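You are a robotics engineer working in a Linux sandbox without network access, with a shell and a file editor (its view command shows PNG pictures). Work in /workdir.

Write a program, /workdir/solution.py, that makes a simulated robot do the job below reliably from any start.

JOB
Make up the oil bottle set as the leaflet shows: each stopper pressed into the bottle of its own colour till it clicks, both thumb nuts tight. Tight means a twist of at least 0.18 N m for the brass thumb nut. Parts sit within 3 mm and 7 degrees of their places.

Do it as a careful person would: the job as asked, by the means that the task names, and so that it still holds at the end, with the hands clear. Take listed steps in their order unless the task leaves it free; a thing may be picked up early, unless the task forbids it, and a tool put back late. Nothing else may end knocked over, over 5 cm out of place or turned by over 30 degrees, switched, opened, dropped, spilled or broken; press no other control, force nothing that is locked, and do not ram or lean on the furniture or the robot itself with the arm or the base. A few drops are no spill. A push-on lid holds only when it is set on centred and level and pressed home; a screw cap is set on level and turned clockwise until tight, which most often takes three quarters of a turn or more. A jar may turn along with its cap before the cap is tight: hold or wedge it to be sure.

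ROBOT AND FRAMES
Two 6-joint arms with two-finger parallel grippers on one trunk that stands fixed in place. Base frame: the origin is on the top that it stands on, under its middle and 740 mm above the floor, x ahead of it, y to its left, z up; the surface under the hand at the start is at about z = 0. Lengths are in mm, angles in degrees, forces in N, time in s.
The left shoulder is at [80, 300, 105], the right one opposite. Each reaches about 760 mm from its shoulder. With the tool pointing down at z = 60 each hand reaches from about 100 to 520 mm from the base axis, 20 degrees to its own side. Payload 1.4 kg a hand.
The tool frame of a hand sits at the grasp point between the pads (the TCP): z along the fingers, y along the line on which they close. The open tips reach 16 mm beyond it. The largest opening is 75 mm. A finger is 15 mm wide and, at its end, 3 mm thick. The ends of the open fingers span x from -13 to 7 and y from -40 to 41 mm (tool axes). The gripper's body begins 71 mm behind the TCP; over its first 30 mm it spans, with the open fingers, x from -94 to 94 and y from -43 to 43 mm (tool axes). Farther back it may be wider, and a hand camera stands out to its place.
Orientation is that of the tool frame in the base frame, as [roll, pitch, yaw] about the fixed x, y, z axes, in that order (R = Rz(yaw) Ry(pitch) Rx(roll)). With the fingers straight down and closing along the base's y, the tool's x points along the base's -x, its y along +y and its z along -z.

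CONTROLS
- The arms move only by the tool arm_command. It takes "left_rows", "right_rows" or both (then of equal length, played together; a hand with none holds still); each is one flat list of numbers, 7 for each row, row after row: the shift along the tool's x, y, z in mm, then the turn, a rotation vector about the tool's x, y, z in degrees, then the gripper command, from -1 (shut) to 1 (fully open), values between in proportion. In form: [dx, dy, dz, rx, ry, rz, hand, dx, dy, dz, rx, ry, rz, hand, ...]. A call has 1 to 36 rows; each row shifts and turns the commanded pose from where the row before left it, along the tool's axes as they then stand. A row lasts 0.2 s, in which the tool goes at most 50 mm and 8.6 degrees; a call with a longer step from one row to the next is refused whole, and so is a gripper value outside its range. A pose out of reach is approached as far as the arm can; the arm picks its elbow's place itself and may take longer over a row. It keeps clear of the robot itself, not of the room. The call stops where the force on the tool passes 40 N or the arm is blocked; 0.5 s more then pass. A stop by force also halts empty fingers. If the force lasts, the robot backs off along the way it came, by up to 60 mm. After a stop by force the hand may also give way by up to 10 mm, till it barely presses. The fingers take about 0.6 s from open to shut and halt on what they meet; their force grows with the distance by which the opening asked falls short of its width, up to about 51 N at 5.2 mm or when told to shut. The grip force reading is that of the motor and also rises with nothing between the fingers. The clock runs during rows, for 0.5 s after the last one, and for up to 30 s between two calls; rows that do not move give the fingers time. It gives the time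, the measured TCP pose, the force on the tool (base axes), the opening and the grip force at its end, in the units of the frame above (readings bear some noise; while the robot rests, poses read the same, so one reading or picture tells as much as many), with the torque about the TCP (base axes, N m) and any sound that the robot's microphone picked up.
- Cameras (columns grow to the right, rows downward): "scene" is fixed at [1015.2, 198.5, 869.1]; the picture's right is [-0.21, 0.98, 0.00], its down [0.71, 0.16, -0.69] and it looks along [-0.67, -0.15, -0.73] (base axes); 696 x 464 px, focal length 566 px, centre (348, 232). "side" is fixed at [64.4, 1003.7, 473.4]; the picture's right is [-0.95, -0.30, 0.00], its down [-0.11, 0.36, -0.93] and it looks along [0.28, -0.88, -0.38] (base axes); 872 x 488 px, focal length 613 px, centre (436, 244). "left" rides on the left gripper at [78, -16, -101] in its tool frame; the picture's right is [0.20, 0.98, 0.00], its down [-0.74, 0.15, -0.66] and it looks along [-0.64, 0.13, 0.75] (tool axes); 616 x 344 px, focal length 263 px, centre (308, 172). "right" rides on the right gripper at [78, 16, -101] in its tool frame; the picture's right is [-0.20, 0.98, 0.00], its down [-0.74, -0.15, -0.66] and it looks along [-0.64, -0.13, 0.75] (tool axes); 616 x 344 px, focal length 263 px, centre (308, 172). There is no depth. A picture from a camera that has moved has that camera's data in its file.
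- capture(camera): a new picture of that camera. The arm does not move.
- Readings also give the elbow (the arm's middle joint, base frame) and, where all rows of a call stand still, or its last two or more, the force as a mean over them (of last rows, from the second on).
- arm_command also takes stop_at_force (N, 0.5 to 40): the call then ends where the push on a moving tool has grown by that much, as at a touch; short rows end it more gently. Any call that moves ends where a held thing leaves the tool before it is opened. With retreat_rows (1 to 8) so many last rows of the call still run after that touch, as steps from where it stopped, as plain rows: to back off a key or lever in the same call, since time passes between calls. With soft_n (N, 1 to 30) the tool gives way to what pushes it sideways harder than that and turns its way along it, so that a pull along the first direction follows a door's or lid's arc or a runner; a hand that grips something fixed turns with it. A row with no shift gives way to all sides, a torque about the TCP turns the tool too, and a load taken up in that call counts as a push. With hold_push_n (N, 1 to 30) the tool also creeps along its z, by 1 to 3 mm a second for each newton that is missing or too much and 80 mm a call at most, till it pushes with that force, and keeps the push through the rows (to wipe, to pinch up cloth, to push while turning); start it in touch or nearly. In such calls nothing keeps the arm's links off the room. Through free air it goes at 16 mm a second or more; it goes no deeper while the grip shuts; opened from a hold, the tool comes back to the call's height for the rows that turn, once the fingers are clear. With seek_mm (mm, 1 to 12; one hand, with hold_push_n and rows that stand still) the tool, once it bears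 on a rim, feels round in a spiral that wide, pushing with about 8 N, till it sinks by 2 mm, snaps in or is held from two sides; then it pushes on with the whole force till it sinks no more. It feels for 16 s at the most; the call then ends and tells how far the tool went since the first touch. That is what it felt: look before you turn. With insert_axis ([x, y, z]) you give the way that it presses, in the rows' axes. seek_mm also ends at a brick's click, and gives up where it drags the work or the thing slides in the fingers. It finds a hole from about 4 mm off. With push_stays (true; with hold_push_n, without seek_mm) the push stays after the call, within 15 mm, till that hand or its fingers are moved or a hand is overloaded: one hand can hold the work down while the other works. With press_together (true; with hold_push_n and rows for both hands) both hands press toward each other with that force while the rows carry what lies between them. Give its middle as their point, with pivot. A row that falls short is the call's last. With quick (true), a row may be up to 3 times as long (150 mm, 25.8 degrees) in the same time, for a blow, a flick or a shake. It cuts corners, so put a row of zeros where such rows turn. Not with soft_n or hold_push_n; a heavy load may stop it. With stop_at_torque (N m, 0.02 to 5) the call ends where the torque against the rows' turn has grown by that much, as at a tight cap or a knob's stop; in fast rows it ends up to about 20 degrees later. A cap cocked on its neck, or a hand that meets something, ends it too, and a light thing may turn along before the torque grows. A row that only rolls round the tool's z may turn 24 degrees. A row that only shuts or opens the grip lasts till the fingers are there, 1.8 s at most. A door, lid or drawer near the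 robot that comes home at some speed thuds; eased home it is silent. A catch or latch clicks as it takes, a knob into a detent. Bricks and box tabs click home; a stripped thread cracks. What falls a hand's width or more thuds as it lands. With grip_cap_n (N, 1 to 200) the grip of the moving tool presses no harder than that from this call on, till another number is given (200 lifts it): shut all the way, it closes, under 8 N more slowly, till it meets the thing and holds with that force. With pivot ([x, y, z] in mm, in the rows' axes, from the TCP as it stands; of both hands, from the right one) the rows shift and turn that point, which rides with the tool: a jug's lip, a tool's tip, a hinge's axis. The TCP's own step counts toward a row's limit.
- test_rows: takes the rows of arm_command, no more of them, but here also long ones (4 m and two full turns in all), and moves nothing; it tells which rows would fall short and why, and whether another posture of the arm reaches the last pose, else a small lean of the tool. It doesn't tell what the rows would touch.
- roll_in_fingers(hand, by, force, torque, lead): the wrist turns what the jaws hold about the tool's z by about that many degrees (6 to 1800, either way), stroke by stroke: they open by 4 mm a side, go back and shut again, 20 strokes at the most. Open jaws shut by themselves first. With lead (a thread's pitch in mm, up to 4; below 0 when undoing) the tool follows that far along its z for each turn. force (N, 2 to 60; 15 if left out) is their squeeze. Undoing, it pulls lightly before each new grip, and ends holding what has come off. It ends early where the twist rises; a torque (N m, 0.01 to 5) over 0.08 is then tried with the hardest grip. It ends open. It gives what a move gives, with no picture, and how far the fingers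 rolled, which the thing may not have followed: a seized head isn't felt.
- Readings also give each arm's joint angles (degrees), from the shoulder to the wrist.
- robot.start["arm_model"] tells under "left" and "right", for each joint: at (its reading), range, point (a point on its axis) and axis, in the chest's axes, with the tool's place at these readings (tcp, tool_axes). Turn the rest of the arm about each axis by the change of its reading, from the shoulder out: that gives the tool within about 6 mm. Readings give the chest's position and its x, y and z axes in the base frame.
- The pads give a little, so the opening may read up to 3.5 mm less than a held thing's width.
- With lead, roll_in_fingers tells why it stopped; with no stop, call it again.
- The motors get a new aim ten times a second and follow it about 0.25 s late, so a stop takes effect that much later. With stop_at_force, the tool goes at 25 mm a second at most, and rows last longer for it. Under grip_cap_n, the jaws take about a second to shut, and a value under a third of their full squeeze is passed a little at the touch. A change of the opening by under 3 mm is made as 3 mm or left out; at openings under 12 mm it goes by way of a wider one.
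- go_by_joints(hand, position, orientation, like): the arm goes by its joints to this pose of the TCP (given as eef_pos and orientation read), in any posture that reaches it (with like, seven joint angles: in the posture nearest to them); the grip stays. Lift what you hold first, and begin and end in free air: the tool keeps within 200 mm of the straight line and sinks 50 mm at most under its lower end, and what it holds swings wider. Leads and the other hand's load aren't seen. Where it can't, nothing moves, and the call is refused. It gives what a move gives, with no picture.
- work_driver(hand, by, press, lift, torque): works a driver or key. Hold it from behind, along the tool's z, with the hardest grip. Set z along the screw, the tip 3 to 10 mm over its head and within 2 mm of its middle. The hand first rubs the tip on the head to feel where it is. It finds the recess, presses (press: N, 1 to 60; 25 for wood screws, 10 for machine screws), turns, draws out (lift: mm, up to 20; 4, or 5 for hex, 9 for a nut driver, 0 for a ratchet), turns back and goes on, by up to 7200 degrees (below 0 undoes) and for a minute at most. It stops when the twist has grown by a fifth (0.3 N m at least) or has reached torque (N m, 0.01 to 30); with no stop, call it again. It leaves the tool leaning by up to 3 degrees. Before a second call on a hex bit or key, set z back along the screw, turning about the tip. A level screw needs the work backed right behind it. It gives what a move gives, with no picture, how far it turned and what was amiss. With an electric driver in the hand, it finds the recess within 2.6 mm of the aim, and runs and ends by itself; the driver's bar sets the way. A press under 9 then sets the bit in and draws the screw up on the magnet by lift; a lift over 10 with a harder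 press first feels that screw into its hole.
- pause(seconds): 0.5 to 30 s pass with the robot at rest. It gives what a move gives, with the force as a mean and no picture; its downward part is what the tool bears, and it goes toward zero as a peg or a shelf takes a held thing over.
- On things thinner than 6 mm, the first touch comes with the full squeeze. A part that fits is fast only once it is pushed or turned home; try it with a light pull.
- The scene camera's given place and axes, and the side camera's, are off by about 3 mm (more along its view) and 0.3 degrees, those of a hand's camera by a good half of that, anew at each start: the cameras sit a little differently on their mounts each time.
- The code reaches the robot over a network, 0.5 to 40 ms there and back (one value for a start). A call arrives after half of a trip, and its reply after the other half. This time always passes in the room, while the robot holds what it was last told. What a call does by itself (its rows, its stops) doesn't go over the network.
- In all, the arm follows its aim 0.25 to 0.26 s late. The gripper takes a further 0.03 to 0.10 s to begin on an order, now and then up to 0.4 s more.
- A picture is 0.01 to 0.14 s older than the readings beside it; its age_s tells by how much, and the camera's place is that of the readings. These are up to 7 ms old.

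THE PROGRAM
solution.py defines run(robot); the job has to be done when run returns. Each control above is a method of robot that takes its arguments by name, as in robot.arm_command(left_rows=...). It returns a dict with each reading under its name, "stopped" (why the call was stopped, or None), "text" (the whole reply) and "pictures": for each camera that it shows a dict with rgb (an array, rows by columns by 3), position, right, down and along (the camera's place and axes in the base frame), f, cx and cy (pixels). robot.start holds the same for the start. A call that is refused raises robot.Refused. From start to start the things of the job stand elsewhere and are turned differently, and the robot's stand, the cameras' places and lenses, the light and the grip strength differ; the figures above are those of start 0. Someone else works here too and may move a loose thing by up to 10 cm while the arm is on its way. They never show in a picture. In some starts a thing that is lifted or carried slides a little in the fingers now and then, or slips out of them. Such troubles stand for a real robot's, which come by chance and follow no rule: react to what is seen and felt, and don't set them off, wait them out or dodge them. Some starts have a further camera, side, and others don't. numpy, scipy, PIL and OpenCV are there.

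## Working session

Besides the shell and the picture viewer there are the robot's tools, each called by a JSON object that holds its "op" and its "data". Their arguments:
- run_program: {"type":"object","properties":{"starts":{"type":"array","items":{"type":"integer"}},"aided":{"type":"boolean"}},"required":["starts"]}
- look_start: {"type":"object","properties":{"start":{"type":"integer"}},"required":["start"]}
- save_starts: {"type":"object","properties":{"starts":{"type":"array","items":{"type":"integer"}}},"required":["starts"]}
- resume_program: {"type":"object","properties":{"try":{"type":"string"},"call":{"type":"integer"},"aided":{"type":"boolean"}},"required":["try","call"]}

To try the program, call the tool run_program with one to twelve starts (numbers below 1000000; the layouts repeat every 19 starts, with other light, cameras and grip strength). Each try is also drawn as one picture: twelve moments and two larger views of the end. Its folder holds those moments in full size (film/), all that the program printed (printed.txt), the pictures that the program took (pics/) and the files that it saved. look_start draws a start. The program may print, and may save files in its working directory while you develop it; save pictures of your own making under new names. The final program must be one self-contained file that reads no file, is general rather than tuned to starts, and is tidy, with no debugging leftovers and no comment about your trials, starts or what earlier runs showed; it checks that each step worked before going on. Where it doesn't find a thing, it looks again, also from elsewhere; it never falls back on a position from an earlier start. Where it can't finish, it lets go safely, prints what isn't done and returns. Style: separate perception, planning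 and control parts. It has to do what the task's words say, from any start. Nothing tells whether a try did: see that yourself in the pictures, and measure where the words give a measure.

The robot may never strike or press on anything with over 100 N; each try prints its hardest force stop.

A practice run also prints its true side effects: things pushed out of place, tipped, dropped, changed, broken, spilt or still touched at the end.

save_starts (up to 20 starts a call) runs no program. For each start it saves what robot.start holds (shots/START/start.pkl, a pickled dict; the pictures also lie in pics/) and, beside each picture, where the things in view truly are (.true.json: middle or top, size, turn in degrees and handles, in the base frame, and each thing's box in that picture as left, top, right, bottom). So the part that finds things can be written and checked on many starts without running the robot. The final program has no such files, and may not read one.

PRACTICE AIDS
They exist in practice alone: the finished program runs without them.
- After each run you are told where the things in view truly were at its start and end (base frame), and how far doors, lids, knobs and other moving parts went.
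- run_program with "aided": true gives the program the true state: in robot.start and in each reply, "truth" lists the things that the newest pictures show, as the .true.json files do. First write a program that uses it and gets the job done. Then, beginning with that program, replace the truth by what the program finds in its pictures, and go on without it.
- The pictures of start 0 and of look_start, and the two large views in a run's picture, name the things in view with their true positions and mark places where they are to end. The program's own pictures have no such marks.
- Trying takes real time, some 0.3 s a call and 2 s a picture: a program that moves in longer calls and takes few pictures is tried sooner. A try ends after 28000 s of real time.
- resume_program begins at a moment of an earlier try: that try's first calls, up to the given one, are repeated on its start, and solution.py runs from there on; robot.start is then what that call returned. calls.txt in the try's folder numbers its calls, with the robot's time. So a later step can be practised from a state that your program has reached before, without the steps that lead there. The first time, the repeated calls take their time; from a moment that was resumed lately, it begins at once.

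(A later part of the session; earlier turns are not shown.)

```bash
cd /workdir && cat src/j_job.py
```

```text
# ======================================================================
# Control: moving about, taking and setting down
# ======================================================================
PRESSES = (11, 15, 19, 23, 27, 31)


class Worker:
    """One arm with its hand and camera, and the simple things that it can do.

    low: whether the hand is down at its work.
    clumsy: whether it holds a thing so badly that this is best put down and taken anew."""

    def __init__(self, robot, world, arm, crew):
        self.world, self.arm, self.crew = world, arm, crew
        self.hand, self.low = Hand(robot, world, arm), False
        self.origin, self.width, self.clumsy = None, None, False

    def partner(self):
        return self.crew[self.world.partner(self.arm)]

    def load(self):
        return next((thing for thing in self.world.known() if thing.parent is self.arm), None)

    def go(self, goal, width=None):
        """Goes to joint angles by a free way, after the other arm has parked."""
        self.partner().park()
        self.move(goal, width)

    def park(self):
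        if joint_distance(self.arm.joints, parking(self.arm.side)) > 3 * RAD:
            self.move(parking(self.arm.side))

    def move(self, goal, width=None):
        """Goes to joint angles by a free way, and opens the fingers there."""
        space = Planner(self.world).space(self.arm, self.arm.opening, self.load(), True,
                                          [self.world.partner(self.arm).joints])
        way = find_way(space, self.hand.joints(), goal) if joint_room(goal) > -0.5 * RAD else None
        if way is None:
            raise NoWay("no free way for the %s arm" % self.arm.name)
        self.hand.travel(way, 0.7 if self.load() else 1.0)
        if width and width != self.hand.width:
            self.hand.grip(width)

    def up(self, tool):
        return UP if self.load() else way_up(tool)

    def over(self, tool, least, most):
        """The joint angles that hold the tool as high over a pose as is handy."""
        heights = np.linspace(most, least, 8)
        joints = self.arm.joints_to(moved(tool, np.outer(heights, self.up(tool))))
        return joints[np.argmax(np.minimum(joint_room(joints), 1.5 * RAD))]

    def line(self, tool, start, end, step):
        """The joint angles, a row apart, on the way up through a tool pose."""
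        heights = np.linspace(start, end, int(abs(end - start) / step) + 2)[1:]
        joints = self.arm.joints_to(moved(tool, np.outer(heights, self.up(tool))))
        joints = joints[joint_room(joints) > -1.5 * RAD]
        if not len(joints):
            raise Setback("that is out of the %s arm's reach" % self.arm.name)
        return within_range(joints, 0.3 * RAD)

    def hover(self, tool, height):
        self.hand.settle(self.line(tool, height + 1, height, 9)[-1])

    def rise(self, least, most):
        """Lifts the tool."""
        tool, self.low = self.arm.where(), False
        top = np.linalg.norm((self.arm.tool_at(self.over(tool, least, most)) - tool)[:3, 3])
        self.hand.glide(self.line(tool, 0, np.nan_to_num(top, nan=least), 6), shake=0.8)

    def sight(self, *things, nudges=(0, 3, 10), everywhere=False):
        """Looks at things through the cameras that are near them, and through the others if one
        isn't seen.  Gives for each a fit, False if it is missing, or None without a good view."""
        world, own = self.world, self.arm.name
        names = [name for name in world.cameras if name != own and world.faces(name, things[-1])]
        near = [own] + [name for name in names if everywhere or world.faces(name, things[-1], 420)]
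        far, extras = [name for name in names if name not in near], max(0, 3 - len(things))
        fits = world.look(near, *things, extras=extras, nudges=nudges)
        if far and not all(fits):
            others = world.look(far, *things, extras=extras, nudges=nudges)
            fits = [fit if fit or other is None else other for fit, other in zip(fits, others)]
        return fits

    def watch(self, points, postures):
        """Takes the idle hand's camera to where it sees the other hand's work from the side."""
        goal = Planner(self.world).vantage(self.arm, points, postures)
        if goal is not None:
            with contextlib.suppress(NoWay):
                self.move(goal, 75)

    def view(self, points, near, distance, **wishes):
        """Takes the hand's camera to where it sees these points; tells whether it could."""
        held, planner = self.load(), Planner(self.world)
        space = planner.space(self.arm, self.arm.opening if held else 75, held, True)
        goal = planner.viewpoint(space, points, near, distance, **wishes)
        if goal is not None:
            self.go(goal, None if held else 75)
        return goal is not None

    def examine(self, thing, near):
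        """Has a close look at a thing from a little way off these joint angles."""
        axis = thing.where()[:3, 2] * (1, 1, 0)
        if not self.view(thing.points(), near, 170 + thing.kind.size / 2, shunned=axis):
            return
        world, family = self.world, [*thing.carriers(), thing]
        if len(family) == 1 and thing.kind.size < 150:
            if world.recheck(self.arm.name, thing) is not False:
                return
        elif self.sight(*family, nudges=(0, 3, 12, 45))[-1]:
            return
        elif len(family) > 1:
            fit = world.look([self.arm.name], *family)[-1]
            world.judge(world.pictures[0], thing, fit)
        raise Setback("the %s isn't where it was" % thing.name)

    def reach(self, move):
        """Brings the open fingers round a thing; gives the tool's pose in the thing's axes."""
        try:
            return self.approach(move)
        except Setback:
            move.thing.fumbles.append((self.arm, move.thing.where() @ move.hold))
            raise

    def approach(self, move):
        arm, thing, hand = self.arm, move.thing, self.hand
        lift, first = grasps_of(thing.name).lift, thing.where()

        def tool():
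            spin = yaw_of(inverse(thing.where()) @ first) if thing.kind.turns == 4 else 0
            return thing.where() @ turn(2, spin) @ move.hold

        hand.grip(move.width + 2 * move.spare)
        self.go(self.over(tool(), lift, lift + 20))
        for attempt in range(4):
            if not self.sight(*thing.carriers()[-1:], thing)[-1]:
                if thing.parent is None and is_loose(thing):
                    self.world.recheck(arm.name, thing)
                raise Setback("the %s isn't where it was" % thing.name)
            aside = np.cross((tool() - arm.where())[:3, 3], self.up(tool()))
            if attempt and np.linalg.norm(aside) < 1.5:
                break
            self.hover(tool(), lift - 4)
        self.low, self.width = True, move.width
        hand.glide(self.line(tool(), lift - 4, 0, 4), shake=1.0)
        self.world.look([arm.name], thing, extras=1)
        self.close_in(tool(), thing)
        return inverse(thing.where()) @ tool()

    def close_in(self, tool, thing):
        """Goes the last bit to a tool pose.  The table may hold a slanting hand up by its lower
        finger; the hand gets deeper with the fingers less open."""
        arm, up = self.arm, way_up(tool)
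        balls = hand_balls(arm.side, round(arm.opening))
        sunk = max(0, (balls[:, 3] - carry(tool, balls[:, :3])[:, 2]).max())
        if np.linalg.norm((tool - arm.where())[:3, 3]) > 1.5:
            if sunk > 3:
                self.hand.grip(self.width + 4)
            self.hand.settle(self.line(tool, 1, 0, 9)[-1], strength=0.7)
        off = (arm.where() - tool)[:3, 3]
        say("  off", off, "sunk %.1f" % sunk)
        off -= up / up[2] * np.clip(off[2], 0, 1.3 * sunk)
        if np.linalg.norm(off / (4, 4, 7.5)) > 1:
            raise Setback("the %s hand doesn't get to the %s" % (arm.name, thing.name))

    def take(self, move):
        """Picks a thing up."""
        thing, lift = move.thing, grasps_of(move.thing.name).lift
        hold = self.reach(move)
        self.origin = thing.parent, thing.pose, thing.freedom
        self.clumsy = step_between(self.arm.where(), thing.where() @ hold)[5] > 7
        self.world.note_grasp(self.arm, thing, hold)
        self.hand.grip(0)
        say("gripped", thing.name, "opening", self.arm.opening)
        self.hand.weight = thing.kind.weight
        self.rise(lift, lift + 15)
        self.check_hold(thing)

    def holds(self):
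        return -4.5 < self.arm.opening - self.width < 5

    def check_hold(self, thing, *others, everywhere=False):
        """Measures a held thing in the fingers, and other things beside it."""
        if not self.holds():
            raise Setback("the %s isn't in the fingers" % thing.name)
        seen = self.sight(*others, thing, nudges=(0, 2, 7), everywhere=everywhere)
        if others and not any(seen[:-1]):
            raise Setback("the %s isn't where it was" % others[-1].name)

    def open_up(self):
        self.hand.weight = 0.0
        self.hand.glide(self.hand.joints()[None], shake=0.7)
        self.hand.grip(self.width + 2 * NARROW + 1)

    def let_go(self, seat):
        """Opens the fingers and notes the thing as lying in its seat."""
        self.open_up()
        self.world.note_release(seat.holder, seat, seat.spin)

    def withdraw(self):
        """Makes ready for a new attempt: notes what has left the fingers and lifts the hand."""
        thing = self.load()
        if thing and not self.holds():
            self.hand.weight = 0.0
            thing.fumbles.append((self.arm, self.arm.where()))
            parent, pose, freedom = self.origin
            if parent and np.linalg.norm((parent.where() @ pose - thing.where())[:2, 3]) < 15:
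                thing.put(parent, pose, 9 * freedom, freedom)
            else:
                self.world.lose(thing)
        if self.low:
            if not self.load():
                self.open_up()
            self.rise(30, 65)

    def press(self):
        """Presses down what the fingers hold, harder stroke by stroke; tells whether it clicked."""
        stroke = np.array([0.25, 0.5, 0.75, 0.92, 1, 1, 1, 0.7, 0.35, 0])
        joints = np.tile(self.hand.joints(), (len(stroke), 1))
        for force in PRESSES:
            self.hand.sounds = []
            self.hand.glide(joints, shake=0.5, push=force * stroke)
            say("  pressed", force, self.hand.sounds, self.arm.reading[:3, 3], self.arm.force)
            if {"snap", "click"} & set(self.hand.sounds):
                return True
        return False


class Screwing:
    """Turns a nut clockwise on its stud, the hand swinging round it stroke by stroke."""

    TIGHT, PUSH = 0.18, 8.0

    def __init__(self, worker, seat, move, span):
        self.worker, self.arm, self.hand = worker, worker.arm, worker.hand
        self.seat, self.move, self.span, self.nut = seat, move, span, move.thing

    def joints(self, start, end):
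        angles = np.linspace(start, end, int(abs(end - start) / (7.5 * RAD)) + 2)[1:]
        tools = self.nut.where() @ turn(2, -angles) @ self.move.hold
        return within_range(self.arm.joints_to(tools))

    def grip(self, force):
        self.hand.grip(0, force)
        if not self.worker.holds():
            raise Setback("the nut isn't in the fingers")

    def run_down(self, angle):
        """One stroke with a light grip, which slips once the nut is down."""
        self.grip(LIGHT_GRIP)
        self.hand.glide(self.joints(0, angle), shake=0.4, push=1.5)
        self.swing_back(angle)

    def tighten(self):
        """One stroke with a hard grip, in short steps, bearing down so that the caddy stays put.
        Gives the angle turned, or None once the nut has borne well over the twist that makes it
        tight: briefly a lot more, or somewhat more for long."""
        self.grip(HARDEST_GRIP)
        angle, strained, twists = 0.0, 0.0, [0.0] * 4
        while angle < self.span - 3 * RAD:
            step = (3 if twists[-1] < 0.7 * self.TIGHT else 1.5) * RAD
            angle += step
            twists.append(self.hand.twist(self.joints(angle, angle)[0], self.PUSH))
            say("   twist %.1f T %.2f" % (angle / RAD, twists[-1]), self.arm.force, probe(self))
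            borne = np.mean(twists[-4:]) / self.TIGHT
            strained += step * (borne > 1.35)
            if borne > 1.8 or min(twists[-2:]) > 2.3 * self.TIGHT or strained > 30 * RAD:
                return None
        return angle

    def swing_back(self, angle):
        world, nut, move = self.worker.world, self.nut, self.move
        self.hand.glide(self.joints(angle, angle), shake=0.4)
        self.hand.grip(move.width + 2 * move.spare)
        self.seat.turned += angle / (2 * np.pi)
        world.note_turn(nut, self.seat, angle)
        self.hand.glide(self.joints(angle, 0), shake=0.8)
        if not self.worker.sight(world["caddy"], world["handle"], nut, nudges=(0, 3))[-1]:
            raise Setback("the nut isn't where it was")
        say("  stroke %.1f" % self.seat.turned, nut.pose[:3, 3], world["handle"].pose[:3, 3])
        if np.linalg.norm((nut.where() @ move.hold - self.arm.where())[:3, 3]) > 1.5:
            self.hand.settle(self.joints(0, 0)[0], strength=0.7)

    def carry_out(self):
        """Tells whether the nut came tight."""
        self.worker.reach(self.move)
        while (left := THREAD_LENGTH / THREAD_PITCH - self.seat.turned) > 0.06:
            self.run_down(min(self.span, 2 * np.pi * left))
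        for _ in range(int(4 * np.pi / self.span) + 1):
            angle = self.tighten()
            if angle is None:
                return True
            self.swing_back(angle)
        return False


class Insertion:
    """Brings a held thing down into its seat, by eye and by feel."""

    PECKS = 14

    def __init__(self, worker, thing, seat, spin):
        self.worker, self.world, self.arm, self.hand = worker, worker.world, worker.arm, worker.hand
        self.thing, self.seat, self.spin, self.aside = thing, seat, spin, np.eye(4)
        support = seat.support
        self.supports = [*support.carriers(), support, *seat.beside] if support else []
        self.planned = self.tool()

    def goal(self):
        return self.seat.place() @ self.aside @ self.spin

    def tool(self):
        return self.goal() @ inverse(self.thing.pose)

    def above(self):
        return self.worker.over(self.tool(), self.seat.lift, self.seat.lift + 18)

    def offsets(self):
        """How far points all over the thing lie from where they are to go."""
        points = self.thing.points()
        return points - carry(self.goal() @ inverse(self.thing.where()), points)

    def height(self):
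        return self.offsets()[:, 2].mean()

    def miss(self):
        return np.linalg.norm(self.offsets()[:, :2], axis=1).max()

    def look(self, everywhere=False):
        self.worker.check_hold(self.thing, *self.supports, everywhere=everywhere)
        say("   miss", step_between(self.goal(), self.thing.where()) * DEG, "F", self.arm.force)
        turned = np.linalg.norm(step_between(self.planned, self.tool())[:3])
        if self.seat.support and turned > 9 * RAD:
            raise Setback("the %s has turned in the fingers" % self.thing.name)

    def call_witness(self):
        """Has the other hand's camera watch, as one camera tells little about depth."""
        gate = self.seat.gates[0]
        postures = self.arm.joints_to(moved(self.tool(), np.outer((gate + 4, 0, gate + 50), UP)))
        if not np.isfinite(postures[0]).all():
            return
        postures = postures[np.isfinite(postures).all(1)]
        if self.seat.is_pressed():
            postures = np.vstack([postures, self.hand.led(postures[:2], PRESSES[-1])])
        points = self.thing.points() - self.offsets()
        points = np.vstack([points + (gate + 4) * UP, points[::2] + (gate - 10) * UP])
        self.worker.partner().watch(points, postures)

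    def lower(self, end, step):
        self.hand.glide(self.worker.line(self.tool(), self.height(), end, step))

    def align(self, height):
        for _ in range(3):
            self.worker.hover(self.tool(), height)
            self.look()
            if self.miss() < self.seat.play + 0.5:
                break

    def pattern(self, number):
        """How far aside to aim in this try: not at all at first, then along a widening spiral."""
        radius = (self.seat.play + 0.4) * np.sqrt(max(number - 1, 0))
        twist = np.sin(4.1 * number) * radius / self.thing.kind.size * (self.thing.kind.turns < 24)
        return shift(radius * np.cos(2.4 * number), radius * np.sin(2.4 * number)) @ turn(2, twist)

    def pass_gate(self, gate):
        """Gets the thing past one rim.  Where it bears on it, it is lifted and aimed anew."""
        over = gate + 4
        for number in range(self.PECKS):
            if not over - 1.5 < self.height() < over + 5:
                self.lower(over, 5)
            self.aside = self.pattern(number)
            if number or gate == self.seat.gates[0]:
                self.align(over)
            self.lower(max(gate - 9, -2), 1.3)
            self.world.note_touch(self.arm)
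            if self.height() < gate - 4:
                self.look()
            say("  gate", gate, number, "height %.1f" % self.height())
            if self.height() < gate - 4:
                self.aside = np.eye(4)
                return self.world.note_inside(self.thing, self.seat)
            over = np.clip(self.height(), gate, gate + 6) + 4
            self.world.note_bump(self.thing, self.seat)
        self.worker.clumsy = True
        raise Setback("the %s doesn't go in" % self.thing.name)

    def carry_out(self):
        self.worker.go(self.above())
        self.seat.assign(self.thing, self.spin)
        if self.seat.gates:
            self.call_witness()
        self.look(everywhere=bool(self.supports))
        self.worker.low = True
        for gate in self.seat.gates:
            self.pass_gate(gate)
        rests = self.seat.support and not self.seat.early
        self.lower(self.seat.early - (4.5 if rests else 2), 3.5)
        self.world.note_touch(self.arm)
        self.look()
        height = self.height() - self.seat.early
        say("  down %.1f" % height)
        if height > 7 or rests and (height < -3 or self.miss() > 5):
            self.worker.clumsy = True
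            raise Setback("the %s doesn't come to rest in its place" % self.thing.name)
```

```bash
cd /workdir && cat src/f_world.py
```

```text
# ======================================================================
# Perception: finding and following the things
# ======================================================================
TABLE_LOW, TABLE_HIGH = np.array([-80, -760]), np.array([640, 760])
GROUND = np.mgrid[-60:661:20, -680:681:20, 8:9].reshape(3, -1).T
PADS = (0, 0, 6)
MAST = chain_of_balls((0, 0, 20), (0, 0, 700), 22, 32) + np.outer(np.arange(22) < 3, (0, 0, 0, 24))


class Thing(Node):
    """A thing on the table.

    found, met: whether it is known where it is, and whether that was known at some time.
    sure, checks: whether it has been seen there from near, and how often that was tried.
    freedom: the covariance of the way that it can be nudged.
    leeway: how many times that a seat or the fingers allow.
    fumbles: the arms that failed at it, each with the pose of its tool."""

    def __init__(self, belief, name):
        super().__init__(belief, None, np.eye(4), np.zeros((6, 6)))
        self.name, self.kind = name, KINDS[name]
        self.found = self.met = self.sure = self.fell = False
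        self.credit = self.checks = self.leeway = self.bumps = 0
        self.freedom, self.fumbles = np.zeros((6, 6)), []

    def middle(self):
        return carry(self.where(), self.kind.middle)

    def carriers(self):
        """The things that it rests on or in, from the lowest up."""
        return self.parent.carriers() + [self.parent] if isinstance(self.parent, Thing) else []

    def points(self):
        """Some points all over it, in the room."""
        return carry(self.where(), (3 * self.kind.bounds + self.kind.middle) / 4)

    def telling(self, covariance):
        """A covariance without the spin that doesn't show on a round thing."""
        shows = np.array([1, 1, self.kind.turns < 24, 1, 1, 1])
        return covariance * np.outer(shows, shows)

    def theories(self, nudges):
        """What may have become of it: by how many mm it was nudged, how it turned in its own axes
        (or None), and the covariance of that turn."""
        theories = [(nudge, None, 0) for nudge in nudges]
        if self.kind.turns == 4 and self.where()[2, 2] > 0.7 and not self.carriers() and nudges[-1]:
            theories += [(nudges[-1] / 2, turn(2, angle * RAD), spread((0, 0, 7), 0))
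                         for angle in (15, -15, 30, -30, 45)]
        if self.kind.turns == 24 and isinstance(self.parent, Arm) and nudges[-1]:
            pads = inverse(self.pose) @ shift(*PADS)
            theories += [(0.7, pads @ turn(1, angle * RAD) @ inverse(pads),
                          about(PADS, spread((0, 5, 0), (0.7, 0, 0.7)), self.pose))
                         for angle in (12, -12, 24, -24)]
        return theories

    def put(self, parent, pose, covariance, freedom, leeway=10):
        self.belief.reset(self, parent, pose, self.telling(covariance))
        self.found = self.met = self.sure = True
        self.credit, self.freedom, self.leeway, self.bumps = 1.0, self.telling(freedom), leeway, 0


def is_loose(thing):
    """Whether a thing is one of the parts that may stand anywhere on the table."""
    return thing.name.split()[-1] in ("bottle", "collar", "nut", "stopper")


def level_spread(pose, degrees, millimetres):
    """A covariance in a pose's axes, from standard deviations along those of the room."""
    back = adjoint(frame(pose[:3, :3].T))
    return back @ spread(np.array(degrees), np.array(millimetres)) @ back.T


def sliding(pose, degrees=1.0, millimetres=1.0):
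    return level_spread(pose, (0, 0, degrees), (millimetres, millimetres, 0))


def about(point, covariance, pose):
    """A covariance of steps about a point in the tool's axes, in the axes of a held thing."""
    change = adjoint(inverse(pose) @ shift(*point))
    return change @ covariance @ change.T


def on_ground(kind, places, near=None):
    """Which places lie where a kind of thing may stand, or else near a place (x, y, radius)."""
    if near:
        return np.linalg.norm(places[..., :2] - near[:2], axis=-1) < near[2]
    far = TABLE_HIGH + (230 if kind is KINDS["leaflet"] else 0, 0)
    return ((places[..., :2] > TABLE_LOW) & (places[..., :2] < far)).all(-1)


def is_off_robot(places):
    """Which places on the table lie clear of the mast and of the arms' feet."""
    x, y = places[..., 0], places[..., 1]
    return (np.hypot(x, y) > 60) & ((np.abs(x - 60) > 50) | (np.abs(np.abs(y) - 300) > 100))


class World:
    """The robot's picture of its table."""

    def __init__(self, robot):
        self.robot, self.belief = robot, Belief()
        self.arms = {name: Arm(self.belief, name, robot.start) for name in SIDES}
        self.cameras = {name: Camera(self.belief, data, self.arms.get(name))
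                        for name, data in robot.start["pictures"].items()}
        names = ["caddy", "rack", "rest", "block", "leaflet", "pale divider", "dark divider",
                 "handle", *[colour + " bottle" for colour in COLOURS], *["collar"] * 4,
                 *["nut"] * 2, *[colour + " stopper" for colour in COLOURS]]
        self.things = [Thing(self.belief, name) for name in names]
        self.pictures_taken, self.pictures, self.blanks = 0, [], []
        self.coverage = np.zeros(len(GROUND))

    def __getitem__(self, name):
        return self.named(name)[0]

    def named(self, name):
        return [thing for thing in self.things if thing.name == name]

    def known(self):
        return [thing for thing in self.things
                if thing.found and all(carrier.found for carrier in thing.carriers())]

    def riders(self, thing):
        return [other for other in self.things if other.found and thing in other.carriers()]

    def partner(self, arm):
        return next(other for other in self.arms.values() if other is not arm)

    def read(self, readings):
        for arm in self.arms.values():
            arm.read(readings)

    def fence(self):
        """The corners of the ground that the arms stay over: a little more than the things surely
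        take up, as a wall may stand beside them."""
        things = [thing for thing in self.known() if thing.name != "leaflet"]
        places = [(580, -300), (0, 0)] + [thing.middle()[:2] for thing in things if thing.sure]
        low, high = np.min(places, 0), np.max(places, 0)
        centre = (low[1] + max([0] + [thing.middle()[1] for thing in things])) / 2
        return (-220, min(low[1] - 130, centre - 590)), (high[0] + 70, max(high[1], 600) + 150)

    def robot_balls(self, arm, joints=None):
        middles, radii = arm_balls(arm.side, arm.bent(arm.joints if joints is None else joints),
                                   hand_balls(arm.side, round(arm.opening)))
        return np.c_[middles, radii]

    def photograph(self, name):
        camera = self.cameras[name]
        picture = camera.develop(self.robot.capture(camera=name)["pictures"][name])
        balls = np.vstack([MAST] + [
            self.robot_balls(arm)[:LINK_COUNT - 4 if arm is camera.parent else None]
            for arm in self.arms.values()])
        picture.balls = np.c_[carry(inverse(camera.where()), balls[:, :3]), 0.85 * balls[:, 3]]
        self.pictures_taken += 1
        return picture

    def faces(self, name, thing, reach=np.inf):
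        """Whether a thing lies within a camera's picture, and no farther off than so much."""
        camera = self.cameras[name]
        points = carry(inverse(camera.where()), thing.points())
        return Lens(camera.data, []).shows(points).any() and np.linalg.norm(points.mean(0)) < reach

    def scenery(self, picture, but=()):
        """The kinds of the known things and their poses in a picture's axes."""
        back = inverse(picture.camera.where())
        return [(thing.kind, back @ thing.where()) for thing in self.known() if thing not in but]

    def register(self, picture):
        """Brings a poorly known camera pose near the truth by all known things at once."""
        pose, covariance = self.belief.expect(None, picture.camera)
        if np.trace(covariance[:3, :3]) < (0.9 * RAD) ** 2:
            return
        seen = self.scenery(picture)
        whole = Contour(picture, KINDS["nut"].shape, shift(z=-100))
        for kind, place in seen:
            others = [other for other in seen if other[1] is not place]
            whole.absorb(Contour(picture, kind.shape, place, others, int(kind.size / 2)), place)
        if len(whole) > 80:
            found, score = search(whole, np.eye(4), covariance, 3000)
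            fit = Fit(whole, found, np.eye(4), covariance, (5, 4, 3))
            if score > 0.35:
                step = step_between(fit.pose, np.eye(4))
                rough = fit.information / 30
                self.belief.observe(None, picture.camera, nudged(pose, step), rough)

    def contour(self, picture, thing, pose):
        """What a picture should show of a thing at a pose in the camera's axes."""
        riders, change = self.riders(thing), pose @ inverse(thing.where())
        others = [(rider.kind, change @ rider.where()) for rider in riders]
        return Contour(picture, thing.kind.shape, pose,
                       others + self.scenery(picture, [thing, *riders]))

    def view_of(self, picture, thing):
        """A thing's contour where it is expected, or None if the picture shows too little of it."""
        contour = self.contour(picture, thing, self.belief.between(picture.camera, thing)[0])
        if len(contour) < 20:
            return None
        close = np.linalg.norm(carry(contour.pose, contour.points), axis=1).min() < 170
        return contour if contour.share > 0.12 or close and thing.name == "caddy" else None

    def measure(self, contour, thing, nudge):
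        """Fits a thing to a picture and takes that in.  Gives the fit, or None if it is poor."""
        picture = contour.picture
        pose, covariance = self.belief.expect(picture.camera, thing)
        if not contour.suits(pose):
            contour = self.contour(picture, thing, pose)
        if len(contour) >= 20:
            start = search(contour, pose, covariance, 1200 + int(60 * nudge))[0]
            if not contour.suits(start):
                contour = self.contour(picture, thing, start)
        if len(contour) < 20:
            return None
        fit = Fit(contour, start, pose, covariance)
        if fit.merit() < 0.5 or fit.length < 9 + nudge or fit.painted() < 0.15:
            return None
        thing.sure |= picture.can_verify(thing) and contour.share > 0.3
        held = thing.parent is not None and thing.parent is picture.camera.parent
        self.belief.observe(picture.camera, thing, *fit.measurement(0.02 * held))
        return fit

    def follow(self, pictures, thing, nudges=(0, 3)):
        """Fits a known thing to pictures of one moment, if need be allowing that it was nudged by
        some mm.  For each picture it gives the fit, False where the thing doesn't show as it
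        should, or None without a good view."""
        views = [view for view in (self.view_of(picture, thing) for picture in pictures) if view]
        verdicts = dict.fromkeys(pictures)
        if isinstance(thing.parent, Arm):
            views.sort(key=lambda view: (view.picture.is_far_from(thing),
                                         view.picture.camera.parent is thing.parent))
        if not views:
            return verdicts
        share = max(view.share for view in views)
        weights = np.sqrt([view.length() for view in views])
        weights /= weights.sum()
        leeway = np.inf if thing.parent is None else thing.leeway
        if thing.parent and all(view.picture.is_far_from(thing) for view in views):
            leeway = 0
        nudges = sorted({min(nudge, leeway, np.inf if share > 0.12 else 2) for nudge in nudges})
        inertia = 0.12 * weights.max() ** 2 * bool(thing.parent or share < 0.3)
        faith = 0.3 if thing.bumps > 1 else 1
        best = before = self.belief.snapshot()
        merit, found = 0.5, [None] * len(views)
        for nudge, change, looseness in thing.theories(nudges):
            cost = faith * (0.06 * np.log1p(nudge) + 0.05 * (change is not None)
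                            + inertia * bool(nudge))
            if merit + cost > 0.9 or merit > 0.9 - faith * (0.12 + inertia):
                continue
            if change is not None:
                self.belief.recast(thing, change)
            self.belief.loosen(thing, thing.freedom * (nudge ** 2 + 0.003) + looseness)
            fits = [self.measure(view, thing, nudge) for view in views]
            worth = weights @ [fit.merit() if fit else 0.35 for fit in fits] - cost
            if any(fits) and (worth > merit or not cost):
                best, merit, found = self.belief.snapshot(), max(worth, merit), fits
            self.belief.restore(before)
        self.belief.restore(best)
        for view, fit in zip(views, found):
            verdicts[view.picture] = fit or (False if view.share > 0.45 else None)
        return verdicts

    def steady(self, picture, but, count):
        """Steadies a camera's pose by some large things that stand in its picture."""
        self.register(picture)
        back, sizes = inverse(picture.camera.where()), {}
        for thing in self.known():
            points = carry(back @ thing.where(), (thing.kind.bounds + thing.kind.middle) / 2)
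            if thing not in but and thing.parent is None and thing.name != "leaflet":
                sizes[thing] = (picture.shows(points).mean() * thing.kind.size
                                / np.linalg.norm(points[0]))
        marks = [thing for thing in sorted(sizes, key=sizes.get, reverse=True)
                 if sizes[thing] > 0.1]
        fits = [self.follow([picture], thing, (0,))[picture] for thing in marks[:count]]
        if False in fits and not any(fits):
            self.reorient(picture, marks[:3], 2)

    def reorient(self, picture, things, needed):
        """Fits things that don't show as they should, allowing that a hand's camera lies farther
        off than was thought.  Gives the first one's fit, or False if too few of them fit well."""
        arm, before = picture.camera.parent, self.belief.snapshot()
        if arm and len(things) >= needed:
            self.belief.loosen(arm, 0.15 * arm.prior)
            self.register(picture)
            fits = [self.follow([picture], thing, (0,))[picture] for thing in things]
            say("reorient", arm.name, [(thing.name, fit and round(fit.matched, 2)) for thing, fit in zip(things, fits)])
            if sum(bool(fit) and fit.matched > 0.72 for fit in fits) >= needed:
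                return fits[0]
            self.belief.restore(before)
        return False

    def look(self, names, *focus, extras=2, nudges=(0, 3)):
        """Takes pictures with these cameras and follows some things in them.  Gives for each thing
        its best fit, False if it is missing, or None if no camera has a good view of it."""
        self.pictures, verdicts = [self.photograph(name) for name in names], {}
        for picture in self.pictures:
            self.steady(picture, focus, extras)
        for thing in focus:
            base = verdicts.get((thing.carriers() or [None])[0], dict.fromkeys(self.pictures, True))
            verdicts[thing] = self.follow(
                [picture for picture, fit in base.items()
                 if fit or fit is None and not picture.is_far_from(thing)], thing, nudges)
            for picture, fit in verdicts[thing].items():
                if fit is False and thing.parent is None and any(verdicts[thing].values()):
                    verdicts[thing][picture] = self.reorient(picture, [thing], 1)
        self.verdicts = verdicts
        return [max(fits.values(), key=lambda fit: fit.matched if fit else -(fit is None),
                    default=None) for fits in verdicts.values()]

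    def guesses(self, picture, kind, shape, rest, near):
        """Poses, in the room, at which a kind of thing roughly matches a picture; best first."""
        camera, (mark, paint) = picture.camera.where(), kind.mark
        blur = 2 if kind.size < 100 else 4
        painted = picture.blurred(paint, blur)[::blur + 1, ::blur + 1].T > 0.2
        pixels = np.argwhere(painted) * (blur + 1)
        rays = picture.rays(pixels) @ camera[:3, :3].T
        mark = carry(rest, mark)
        places = camera[:3, 3] + rays * (mark[2] - camera[2, 3]) / np.minimum(rays[:, 2:], -1e-3)
        keep = on_ground(kind, places, near)
        back, others = inverse(camera), self.scenery(picture)
        keep[keep] = picture.shows(carry(back, places[keep]))
        keep[keep] = unhidden(carry(back, places[keep]), others)
        places, tiles = places[keep], pixels[keep] // (24 * blur) @ (1, 100)
        yaws = np.arange(0, kind.period(rest), 30 if blur == 2 else 12) * RAD
        if kind is KINDS["leaflet"]:
            yaws = np.arange(-126, -50, 6) * RAD
        found = []
        for tile in np.unique(tiles):
            best = (0.15, None)
            for yaw in yaws:
                poses = moved(turn(2, yaw) @ moved(rest, -mark), places[tiles == tile])
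                contour = Contour(picture, shape, back @ poses[len(poses) // 2], most=50)
                if contour.share > 0.3:
                    scores = contour.scores(back @ poses, blur) * contour.share ** 0.3
                    best = max(best, (scores.max(), poses[scores.argmax()]),
                               key=lambda item: item[0])
            if best[1] is not None:
                found.append(best)
        return [pose for _, pose in sorted(found, key=lambda item: -item[0])]

    def find(self, picture, name, near=None):
        """Looks over a picture, or near a place (x, y, radius), for missing things of a name."""
        missing, kind = [thing for thing in self.named(name) if not thing.found], KINDS[name]
        if not missing:
            return
        camera, doubt = self.belief.expect(None, picture.camera)
        riders = [(rider.kind, inverse(missing[0].where()) @ rider.where())
                  for rider in self.riders(missing[0])]
        shape, fits = kind.shape, []
        if not missing[0].met or len(riders) == len(kind.carries):
            shape, riders = kind.loaded, []
        upset = any(thing.fell or thing.met and not near for thing in missing)
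        for rest, odds in zip(kind.rests if upset else kind.rests[:1], (1, 0.92)):
            for guess in self.guesses(picture, kind, shape, rest, near)[:len(missing) + 3]:
                pose = inverse(camera) @ guess
                back = adjoint(inverse(pose))
                wide = sliding(guess, 10 if kind.size < 100 else 5, 6) + back @ doubt @ back.T
                start = search(Contour(picture, shape, pose), pose, wide)[0]
                others = self.scenery(picture) + [(rider, start @ place) for rider, place in riders]
                contour = Contour(picture, shape, start, others)
                if len(contour) > 20 and contour.share > (0.2 if riders else 0.35):
                    fit = Fit(contour, start, pose, wide)
                    score = contour.scores(fit.pose[None], 1)[0]
                    if (fit.matched > 0.6 and fit.painted() > 0.35 and score > 0.5
                            and fit.length > 10):
                        fits.append((odds * score * contour.share ** 0.3, guess, fit))
        for _, guess, fit in sorted(fits, key=lambda item: -item[0]):
            place = camera @ fit.pose
            refuted = fit.pose[2, 3] > 470 and any(
                blank == name and np.linalg.norm(place[:2, 3] - at[:2]) < 18
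                for blank, at in self.blanks)
            if (missing and not refuted and self.is_vacant(kind, place)
                    and (near or on_ground(kind, place[:3, 3]))):
                missing.sort(key=lambda thing: np.linalg.norm(thing.middle() - place[:3, 3]))
                self.admit(missing.pop(0), guess, picture, fit)

    def is_vacant(self, kind, pose):
        points = carry(pose, np.vstack([kind.middles, (kind.bounds + kind.middle) / 2]))
        points = np.vstack([points, (*carry(pose, kind.middle)[:2], 4)])
        return (is_off_robot(pose[:3, 3])
                and all(thing.kind.distance(carry(inverse(thing.where()), points)).min() > -1
                        for thing in self.known()))

    def admit(self, thing, guess, picture, fit):
        """Takes a thing that was found, and what it carries, into the filter."""
        tipped, before, met = guess[2, 2] < 0.99, thing.where(), thing.met
        doubt = level_spread(guess, 0.5 if tipped else 0.05, 0.3 if tipped else 0.05)
        thing.put(None, guess, sliding(guess, 30, 50) + doubt, sliding(guess, 50 / thing.kind.size))
        self.belief.observe(picture.camera, thing, *fit.measurement())
        thing.sure, thing.checks = picture.can_verify(thing), 0
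        if met and thing.kind.turns == 2 and dot(before[:3, 0], thing.pose[:3, 0]) < 0:
            self.belief.recast(thing, turn(2, np.pi))
        for name, at in () if met else thing.kind.carries:
            self[name].put(thing, shift(*at), spread((1.5, 0.1, 0.4), (0.8, 0.6, 0.2)),
                           spread((1, 0.1, 0.3), (1, 0.5, 0.1)))

    def lose(self, thing):
        """Notes that a thing isn't where it was taken to be; it stays an obstacle on the table."""
        thing.found, thing.fell = False, thing.fell or thing.parent is not None
        self.belief.hand_over(thing, None)
        if thing.fell:
            thing.pose = moved(thing.pose, -UP * carry(thing.pose, thing.kind.bounds)[:, 2].min())
        self.coverage *= ramp(np.linalg.norm(GROUND - thing.middle(), axis=1), 120, 400)

    def refute(self, thing):
        """Gives up a thing whose place is bare; pictures from afar won't put it there again."""
        self.blanks.append((thing.name, thing.where()[:3, 3]))
        self.lose(thing)
        thing.met = thing.sure or not is_loose(thing)

    def note_grasp(self, arm, thing, hold):
        """Notes that the fingers centre a thing and turn it square to them as they shut."""
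        before, thing.fell = self.belief.between(arm, thing)[0], False
        spins = thing.kind.turns > 2 and abs(hold[2, 1]) < 0.5
        if spins:
            hold = turn(2, yaw_of(inverse(before) @ inverse(hold))) @ hold
        step = step_between(np.eye(4), before @ hold) * (0, 1, 0, 1, 0, 1)
        pose = nudged(np.eye(4), step) @ inverse(hold)
        doubt = about(PADS, spread((0.8, 2, 0.8), (1.2, 0.5, 1.2)), pose)
        freedom = spread((0.2, 1, 0.2), (0.25, 0.1, 0.25))
        for way in arm.where()[2, :3], pose[:3, 2]:
            freedom[3:, 3:] += 0.3 * np.outer(*[way * (1, 0, 1)] * 2)
        thing.put(arm, pose, doubt + spread((0, 0, 3 * spins), 0), about(PADS, freedom, pose))

    def note_touch(self, arm):
        """Allows for what gives way when an arm bears down on something."""
        arm.strain(1.5)

    def note_bump(self, thing, seat):
        """Allows for what may shift when a held thing bears on the rim of a seat."""
        thing.bumps += 1
        self.belief.loosen(thing, thing.freedom * 0.5)
        self.belief.loosen(seat.support, seat.support.freedom * 0.1)

    def note_inside(self, thing, seat):
        """Notes that a held thing is within its play of a seat, sideways."""
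        pose = self.belief.between(seat.support, thing)[0]
        pose[:2, 3], thing.bumps = seat.pose[:2, 3], 0
        self.belief.observe(seat.support, thing, pose,
                            level_spread(pose, 0, (1, 1, 0)) / (0.3 + 0.7 * seat.play) ** 2)

    def note_release(self, thing, seat, spin):
        """Notes that a thing lies in a seat, turned so about its own z."""
        pose = seat.pose @ spin
        loose = sliding(pose, 60 * seat.play / thing.kind.size, seat.play)
        tipping = level_spread(pose, (0.3, 0.3, 0), (0.3, 0.3, 0.6))
        if seat.support is None:
            self.belief.hand_over(thing, None)
            change = step_between(pose, thing.pose)
            turned = np.arctan2(dot(change[:3], pose[2, :3]), 1)
            pose = frame(turn(2, turned)[:3, :3] @ pose[:3, :3], (*thing.pose[:2, 3], pose[2, 3]))
            thing.put(None, pose, loose + tipping * 0.1, sliding(pose, 50 / thing.kind.size))
        elif seat.support.name == "rack":
            thing.put(seat.support, pose, spread(2, 2), spread(0.7, 0.7))
        else:
            thing.put(seat.support, pose, loose + tipping * 0.2, loose, 1)

    def note_turn(self, nut, seat, angle):
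        """Notes that a nut was turned down its thread."""
        left = nut.pose[2, 3] - seat.pose[2, 3] + THREAD_LENGTH
        nut.pose = nut.pose @ shift(z=-np.clip(left, 0, THREAD_PITCH * angle / (2 * np.pi)))
        self.belief.loosen(nut, spread(0, (0, 0, 0.3)))

    def judge(self, picture, thing, fit):
        """Keeps count of how often a thing was seen and missed, and gives it up if need be.
        A miss counts for less where the thing would cover few pixels."""
        if fit:
            thing.credit = min(thing.credit + 1, 3)
        elif fit is False and picture.can_verify(thing) and not thing.sure:
            self.refute(thing)
        elif fit is False:
            thing.credit -= 1.2 * ramp(thing.kind.size / picture.grain(thing), 12, 30)
            if thing.credit < 0:
                self.lose(thing)

    def recheck(self, name, thing, extras=2):
        """Looks at a thing on the table from near, and afresh round it if it doesn't show as it
        should.  Tells whether it is found; None without a good view."""
        fit = self.look([name], thing, extras=extras, nudges=(0, 3, 10))[0]
        if fit is None or fit and fit.matched > 0.75 and not thing.fell:
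            return fit and True
        thing.found = False
        self.find(self.pictures[0], thing.name, (*thing.middle()[:2], 25 if fit else 140))
        if not thing.found and not fit:
            self.refute(thing)
        thing.found |= bool(fit)
        return thing.found

    def find_in_seat(self, picture, seat):
        """Tries whether a missing thing lies in the seat to which it was last brought."""
        thing, before = seat.holder, self.belief.snapshot()
        self.note_release(thing, seat, seat.spin)
        self.note_turn(thing, seat, 2 * np.pi * seat.turned)
        self.belief.loosen(thing, spread(0, (0, 0, 2.5)))
        fit = not picture.is_far_from(thing) and self.follow([picture], thing, (0, 1))[picture]
        say("in seat?", thing.name, fit and (round(fit.matched, 2), round(fit.painted(), 2)))
        if not (fit and fit.matched > 0.7 and fit.painted() > 0.35):
            self.belief.restore(before)

    def inspect(self, name, seats=()):
        """Takes a picture, checks all known things in it and looks for the missing ones, in the
        seats and on the table.  A thing that is hidden under its load is judged by that."""
        self.look([name], extras=3)
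        picture, fits = self.pictures[0], {}
        for thing in self.known():
            base = (thing.carriers() + [thing])[0]
            vouches = base is thing or base.found and not base.sure and fits.get(base) is None
            if vouches or fits.get(base):
                nudges = (0, 3, 12, 45) if thing.kind.size > 150 else (0, 3)
                fits[thing] = self.follow([picture], thing, nudges)[picture]
                if vouches and base.parent is None:
                    self.judge(picture, base, fits[thing])
        for seat in seats:
            if seat.is_in_doubt() and fits.get(self["caddy"]) and seat.support in self.known():
                self.find_in_seat(picture, seat)
        for thing in {thing.name: thing for thing in self.things}.values():
            if thing.met or thing.name not in ("pale divider", "dark divider", "handle"):
                self.find(picture, thing.name)
        seen = carry(inverse(picture.camera.where()), GROUND)
        sharpness = np.minimum(picture.focal / np.linalg.norm(seen, axis=1), 1) ** 2
        self.coverage += sharpness * (picture.shows(seen) & unhidden(seen, self.scenery(picture)))
        return picture

    def unseen_place(self):
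        """The middle of the part of the table where missing things most likely lie."""
        likely = np.exp(-((np.abs(GROUND[:, :2] - (340, 0)) / (330, 600)) ** 4).sum(1))
        for thing in self.things:
            if thing.met and not thing.found:
                away = np.linalg.norm((GROUND - thing.middle())[:, :2], axis=1)
                likely += 8 * np.exp(-(away / 90) ** 2)
        for thing in self.known():
            likely *= thing.kind.distance(carry(inverse(thing.where()), GROUND)) > 4
        likely *= np.exp(-4 * self.coverage) * is_off_robot(GROUND)
        nearness = np.exp(-(cdist(GROUND, GROUND) / 90) ** 2)
        weights = likely * nearness[(nearness @ likely).argmax()]
        return GROUND[np.argsort(-weights)[:14]]

    def label_votes(self, picture):
        """Above zero if the picture shows the caddy's label along its -y, below zero along +y."""
        caddy, votes = self["caddy"], 0.0
        pose = self.belief.between(picture.camera, caddy)[0]
        others = self.scenery(picture, [caddy])
        for side in (-1, 1):
            redness = []
            for xs in ((-15, -9, -3, 3, 9, 15), (-46, -40, -34, 34, 40, 46)):
                points = carry(pose, [(x, 68.5 * side, z) for x in xs for z in (23, 26, 29)])
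                facing = dot(unit(points), pose[:3, 1] * side) < -0.2
                points = points[facing & picture.shows(points) & unhidden(points, others)]
                if len(points) > 5:
                    tones = sample(picture.tones(), picture.project(points)[None])[0]
                    redness.append(np.median(tones[:, 1] + 0.5 * tones[:, 2]))
            if len(redness) == 2:
                votes -= side * np.clip((redness[0] - redness[1] - 0.2) / 0.15, -1, 1)
        return votes
```

```bash
cd /workdir && cat src/h_control.py dev/pj.py dev/rp.py dev/ov.py; ls runs/045_start1000 runs/045_start1000/ov | head -100
```

```text
# ======================================================================
# Control: driving the arms
# ======================================================================
STICKING = np.array([0.18, 0.3, 0.25, 0.3, 0.25, 0.22]) * RAD
FADING = (2.2, -2.0, 1.7, -1.45, 1.2, -1.0, 0.8, -0.55, 0.3, 0)
LIGHT_GRIP, HARDEST_GRIP = 12, 200


class Setback(Exception):
    """A step went wrong in a way that a new attempt may mend."""


class NoWay(Setback):
    """An arm has no free way to where it was to go."""


class Hand:
    """Drives one arm through joint angles, given as its readings should show them.

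    The joints stick and trail their command, so fine moves shake them a little and lead them
    by the lag that was last seen."""

    def __init__(self, robot, world, arm):
        self.robot, self.world, self.arm = robot, world, arm
        self.aim, self.width, self.lag = arm.reading.copy(), 75.0, np.zeros(6)
        self.weight, self.sounds = 0.0, []

    def joints(self):
        return joints_for(self.arm.side, self.arm.reading)

    def command(self):
        return joints_for(self.arm.side, self.aim)

    def send(self, joints, width=None, **options):
        """Plays commanded joint angles, one set a row; tells whether all rows were played."""
        if not np.isfinite(joints).all():
            raise Setback("that is out of the %s arm's reach" % self.arm.name)
        self.width = float(np.clip(self.width if width is None else width, 0, 75))
        rows, aims = [], [self.aim]
        for aim in tool_pose(self.arm.side, np.array(joints)):
            size = np.linalg.norm(step_between(aims[-1], aim).reshape(2, 3), axis=1)
            for left in range(int(max(size / (8.4 * RAD, 49))) + 1, 0, -1):
                step = step_between(aims[-1], aim) / left
                angles, way = (step[:3] / RAD).round(2), step[3:].round(1)
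                rows.append([*way, *angles, self.width / 37.5 - 1])
                aims.append(nudged(aims[-1], np.r_[angles * RAD, way]))
        for first in range(0, len(rows), 36):
            flat = np.ravel(rows[first:first + 36]).tolist()
            reply = self.robot.arm_command(**{self.arm.name + "_rows": flat}, **options)
            self.world.read(reply)
            self.aim = aims[min(first + 36, len(rows))]
            self.sounds += re.findall(r"\w+", str(reply.get("heard", "")))
            say(*[line for line in reply["text"].split("\n") if "heard" in line or "stopped" in line or "out of reach" in line])
            if reply["stopped"]:
                self.anchor(reply)
                raise Setback("the %s arm was %s" % (self.arm.name, reply["stopped"]))
            if "out of reach" in reply["text"]:
                self.anchor(reply)
                return False
        return True

    def anchor(self, reply):
        """Makes the command known again, after the robot has cut some rows short."""
        name, self.aim = self.arm.name, self.arm.reading.copy()
        with contextlib.suppress(self.robot.Refused):
            self.world.read(self.robot.go_by_joints(
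                hand=name, position=list(reply[name + "_eef_pos"]),
                orientation=list(reply[name + "_orientation"]),
                like=list(reply[name + "_joint angles"])))

    def led(self, joints, push=0.0):
        """The command that holds these angles against the load's weight and pushes down there."""
        force = np.multiply.outer(push - self.weight, UP)
        return joints + self.lag - giving_way(self.arm.side, joints, force)

    def travel(self, path, pace=1.0):
        """Goes briskly through waypoints, easing into each."""
        rows, start = [], self.command()
        for end in self.led(np.asarray(path)):
            poses = tool_pose(self.arm.side, np.linspace(start, end, 12))
            steps = np.linalg.norm(step_between(poses[:-1], poses[1:]).reshape(-1, 2, 3), axis=2)
            count = int(17 / pace * (steps / (8 * RAD, 44)).max()) + 2
            part = np.linspace(0, 1, count + 1)[1:, None]
            rows += list(start + (end - start) * part ** 2 * (3 - 2 * part))
            start = end
        self.send(rows + rows[-1:])
        if self.distance_to(path[-1]) > 25:
            raise Setback("the %s arm was held up on its way" % self.arm.name)

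    def distance_to(self, joints):
        """How far the hand is from its pose at these joint angles, in mm, turning counted in."""
        step = step_between(self.arm.reading, tool_pose(self.arm.side, np.nan_to_num(joints)))
        return np.linalg.norm(step[3:]) + 100 * np.linalg.norm(step[:3])

    def check_near(self, target):
        """Fine moves aren't planned round obstacles, so they have to be short."""
        if self.distance_to(target) > 75:
            raise Setback("the %s hand is too far from its work" % self.arm.name)

    def shaken(self, goal, strength):
        """Rows that shake the joints round a goal, less and less."""
        way = np.where(goal > self.command(), 1, -1)
        return [goal + way * STICKING * size for size in FADING if abs(size) <= 2.2 * strength]

    def settle(self, target, strength=1.0):
        """Goes the short way to joint angles in free air and shakes the joints into place."""
        self.check_near(target)
        goal = self.led(target)
        count = int(joint_distance(target, self.joints()) / (1.5 * RAD))
        rows = list(np.linspace(self.command(), goal, count + 1)[1:])
        if self.send(rows + self.shaken(goal, strength)):
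            self.lag += 0.3 * np.clip(target - self.joints(), -0.4 * RAD, 0.4 * RAD)

    def twist(self, target, push):
        """Strains toward joint angles, and gives the clockwise twist that the hand then bears.
        Shaking takes most of the joints' friction out of that reading."""
        self.check_near(target)
        goal = self.led(target, push)
        self.send([goal] + self.shaken(goal, 0.55) + [goal] * 2)
        return self.arm.torque[2]

    def glide(self, targets, shake=1.3, push=0.0):
        """Goes through joint angles, one set a row, keeping the joints from sticking."""
        self.check_near(targets[0])
        signs = (-1) ** (np.arange(len(targets))[:, None] + np.array([0, 0, 1, 0, 0, 1]))
        goals = self.led(targets, push)
        rows = list(goals + signs * STICKING * shake)
        tail = [goals[-1] + signs[-1] * STICKING * shake * size for size in (-0.7, 0.4, 0)]
        self.send(rows + tail)

    def grip(self, width, force=HARDEST_GRIP):
        """Sets the fingers; a light grip takes longer to shut."""
        rows = [self.command()] * (4 if width or force == HARDEST_GRIP else 6)
        return self.send(rows, width, grip_cap_n=force)
from dbg import *
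exec(open('/workdir/dev/cfg.py').read())
exec(open('/workdir/dev/exp.py').read())
_complete=Job.complete
def complete(job,seat):
    i=job.seats.index(seat)
    if S.get('last')!=i: save_state(job,str(i));S['last']=i
    _complete(job,seat)
Job.complete=complete
_survey=Job.survey
def survey(job):
    S['w']=job.world;S['job']=job;_survey(job);save_state(job,'s');S['logging']=True
    if not MOVE: Job.place_caddy=lambda job:None
Job.survey=survey
if STEPS is not None: Job.open_seats=lambda job:[job.seats[i] for i in STEPS if not job.seats[i].is_done()]
def run(robot):
    robot=wrap(robot);lib.run(robot)
    for c in robot.start['pictures']: robot.capture(camera=c)
    say('END')

depth=[0];EV=open('events2.pk','wb') if os.path.exists('/workdir/solution.py') and '/runs/' in os.getcwd() else None
ix=lambda t:None if t is None else S['w'].things.index(t)
def st(s): return S['job'].seats.index(s) if s in S['job'].seats else ('spot',s.name,s.pose)
def hook(name,make):
    f=getattr(World,name)
    def g(s,*a,**kw):
        if not depth[0] and S.get('logging') and EV: pickle.dump(make(s,*a,**kw),EV);EV.flush()
        depth[0]+=1
        try: return f(s,*a,**kw)
        finally: depth[0]-=1
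    setattr(World,name,g)
hook('read',lambda s,r:('read',S['r'].n))
hook('look',lambda s,n,*f,**kw:('look',S['r'].n+1,n,[ix(t) for t in f],kw))
hook('inspect',lambda s,n,*a:('inspect',S['r'].n+1,n))
hook('recheck',lambda s,n,t,*a:('recheck2',S['r'].n+1,n,ix(t),a))
hook('judge',lambda s,p,t,f:('judge',ix(t)))
hook('lose',lambda s,t:('lose',ix(t)))
hook('note_grasp',lambda s,a,t,h:('grasp',a.name,ix(t),h))
hook('note_release',lambda s,t,seat,spin:('release',ix(t),st(seat),spin))
hook('note_inside',lambda s,t,seat:('inside',ix(t),st(seat)))
hook('note_bump',lambda s,t,seat:('bump',ix(t),st(seat)))
hook('note_touch',lambda s,a:('touch',a.name))
hook('note_turn',lambda s,t,seat,a:('turn',ix(t),st(seat),a))
from dbg import *
from rec import read_log
import glob,dbg
class Fake:
    class Refused(Exception): pass
    def __init__(s,L,n): s.L=L;s.i=n;s.start=L[0]['r'];s.n=n
    def __getattr__(s,name):
        def call(**kw):
            s.i+=1;s.n+=1;e=s.L[s.i];assert e['name']==name,(e['name'],name,s.i);r=dict(e['r'])
            r['pictures']={k:{**p,'rgb':cv2.imdecode(p['rgb'],1)} for k,p in r['pictures'].items()};return r
        return call
def rundir(run): return sorted(glob.glob('/workdir/runs/'+run+'*'))[-1]
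def restore(run,step):
    d=rundir(run);L=read_log(d,False);p=glob.glob(f'{d}/state_*_{step}.pkl')[0];n=int(os.path.basename(p).split('_')[1])
    i=[j for j,e in enumerate(L) if e['n']==n];F=Fake(L,i[-1] if i else 0);S['r']=F;k=load_state(p,F)
    os.makedirs('/tmp/rp',exist_ok=True);os.chdir('/tmp/rp');lib.say=lambda *a:print('#%d p%d'%(F.n,k.world.pictures_taken),*[fm(x) for x in a]);return k
def aims(run):
    L=read_log(rundir(run),False);W={h:Arm(Belief(),h,L[0]['r']) for h in SIDES};A={h:W[h].reading.copy() for h in SIDES};out=[]
    for e in L[1:]:
        if e['name']!='arm_command': continue
        for h in SIDES:
            if h+'_rows' in e['kw']:
                Q=[]
                for r in np.reshape(e['kw'][h+'_rows'],(-1,7)): A[h]=nudged(A[h],np.r_[r[3:6]*RAD,r[:3]]);Q.append(joints_for(SIDES[h],A[h]))
                W[h].read(e['r']);out.append((e['n'],h,np.array(Q),joints_for(SIDES[h],W[h].reading),W[h].force,W[h].torque,e['r']))
                if e['r']['stopped']: A[h]=W[h].reading.copy()
    return out
import sys,glob,cv2,numpy as np
run=sorted(glob.glob('/workdir/runs/'+sys.argv[1]+'*'))[-1];ids=eval(sys.argv[2]);S=float(sys.argv[3]) if len(sys.argv)>3 else .5
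c=eval(sys.argv[4]) if len(sys.argv)>4 else None;ims=[]
for i in ids:
    im=cv2.imread(f'{run}/ov/{i}.jpg')
    if im is None: continue
    if c: t=im[:28,:c[2]-c[0]];im=np.vstack([t,im[c[1]:c[3],c[0]:c[2]]])
    else: im=cv2.resize(im,(1232,688))
    ims.append(cv2.resize(im,None,fx=S,fy=S,interpolation=cv2.INTER_AREA))
n=max(1,min(len(ims),1900//ims[0].shape[1]));ims+=[ims[0]*0]*(-len(ims)%n)
cv2.imwrite('/workdir/v/a.jpg',np.vstack([np.hstack(ims[k:k+n]) for k in range(0,len(ims),n)]))
runs/045_start1000:
calls.txt
events2.pk
film
film.png
log.pk
ov
pics
printed.txt
say.txt
solution.py
state_18_10.pkl
state_18_s.pkl

runs/045_start1000/ov:
1.jpg
10.jpg
11.jpg
12.jpg
13.jpg
14.jpg
15.jpg
16.jpg
17.jpg
18.jpg
19.jpg
2.jpg
20.jpg
21.jpg
22.jpg
23.jpg
24.jpg
25.jpg
26.jpg
27.jpg
28.jpg
29.jpg
3.jpg
30.jpg
31.jpg
32.jpg
33.jpg
34.jpg
35.jpg
36.jpg
37.jpg
38.jpg
39.jpg
4.jpg
40.jpg
41.jpg
42.jpg
43.jpg
44.jpg
45.jpg
5.jpg
6.jpg
7.jpg
8.jpg
9.jpg
```

```bash
cd /workdir && python dev/ov.py 045_start1000 "[20,21,22,23,32,33,34,35,36,37,38,39]" 0.5; sed -n 50,95p runs/045_start1000/calls.txt | cut -c1-140
```

```text
50 117.6 s arm_command
51 120.5 s arm_command
52 120.5 s capture
53 128.6 s arm_command
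54 130.2 s arm_command
55 130.2 s capture
56 133.4 s arm_command
57 137.0 s arm_command
58 137.0 s capture
59 137.1 s capture
60 137.1 s capture
61 137.2 s capture
62 140.1 s arm_command
63 142.7 s arm_command
64 142.7 s capture
65 142.7 s capture
66 145.7 s arm_command
67 145.8 s capture
68 145.8 s capture
69 149.1 s arm_command
70 149.1 s capture
71 149.2 s capture
72 152.7 s arm_command
73 152.8 s capture
74 152.8 s capture
75 153.3 s capture
76 153.4 s capture
77 155.3 s arm_command
78 155.3 s capture
79 155.4 s capture
80 159.2 s arm_command
81 159.2 s capture
82 159.3 s capture
83 162.8 s arm_command
84 163.2 s capture
85 163.3 s capture
86 164.2 s capture
87 164.3 s capture
88 164.8 s capture
89 164.9 s capture
90 165.3 s capture
91 165.4 s capture
92 165.4 s capture
93 165.5 s capture
```

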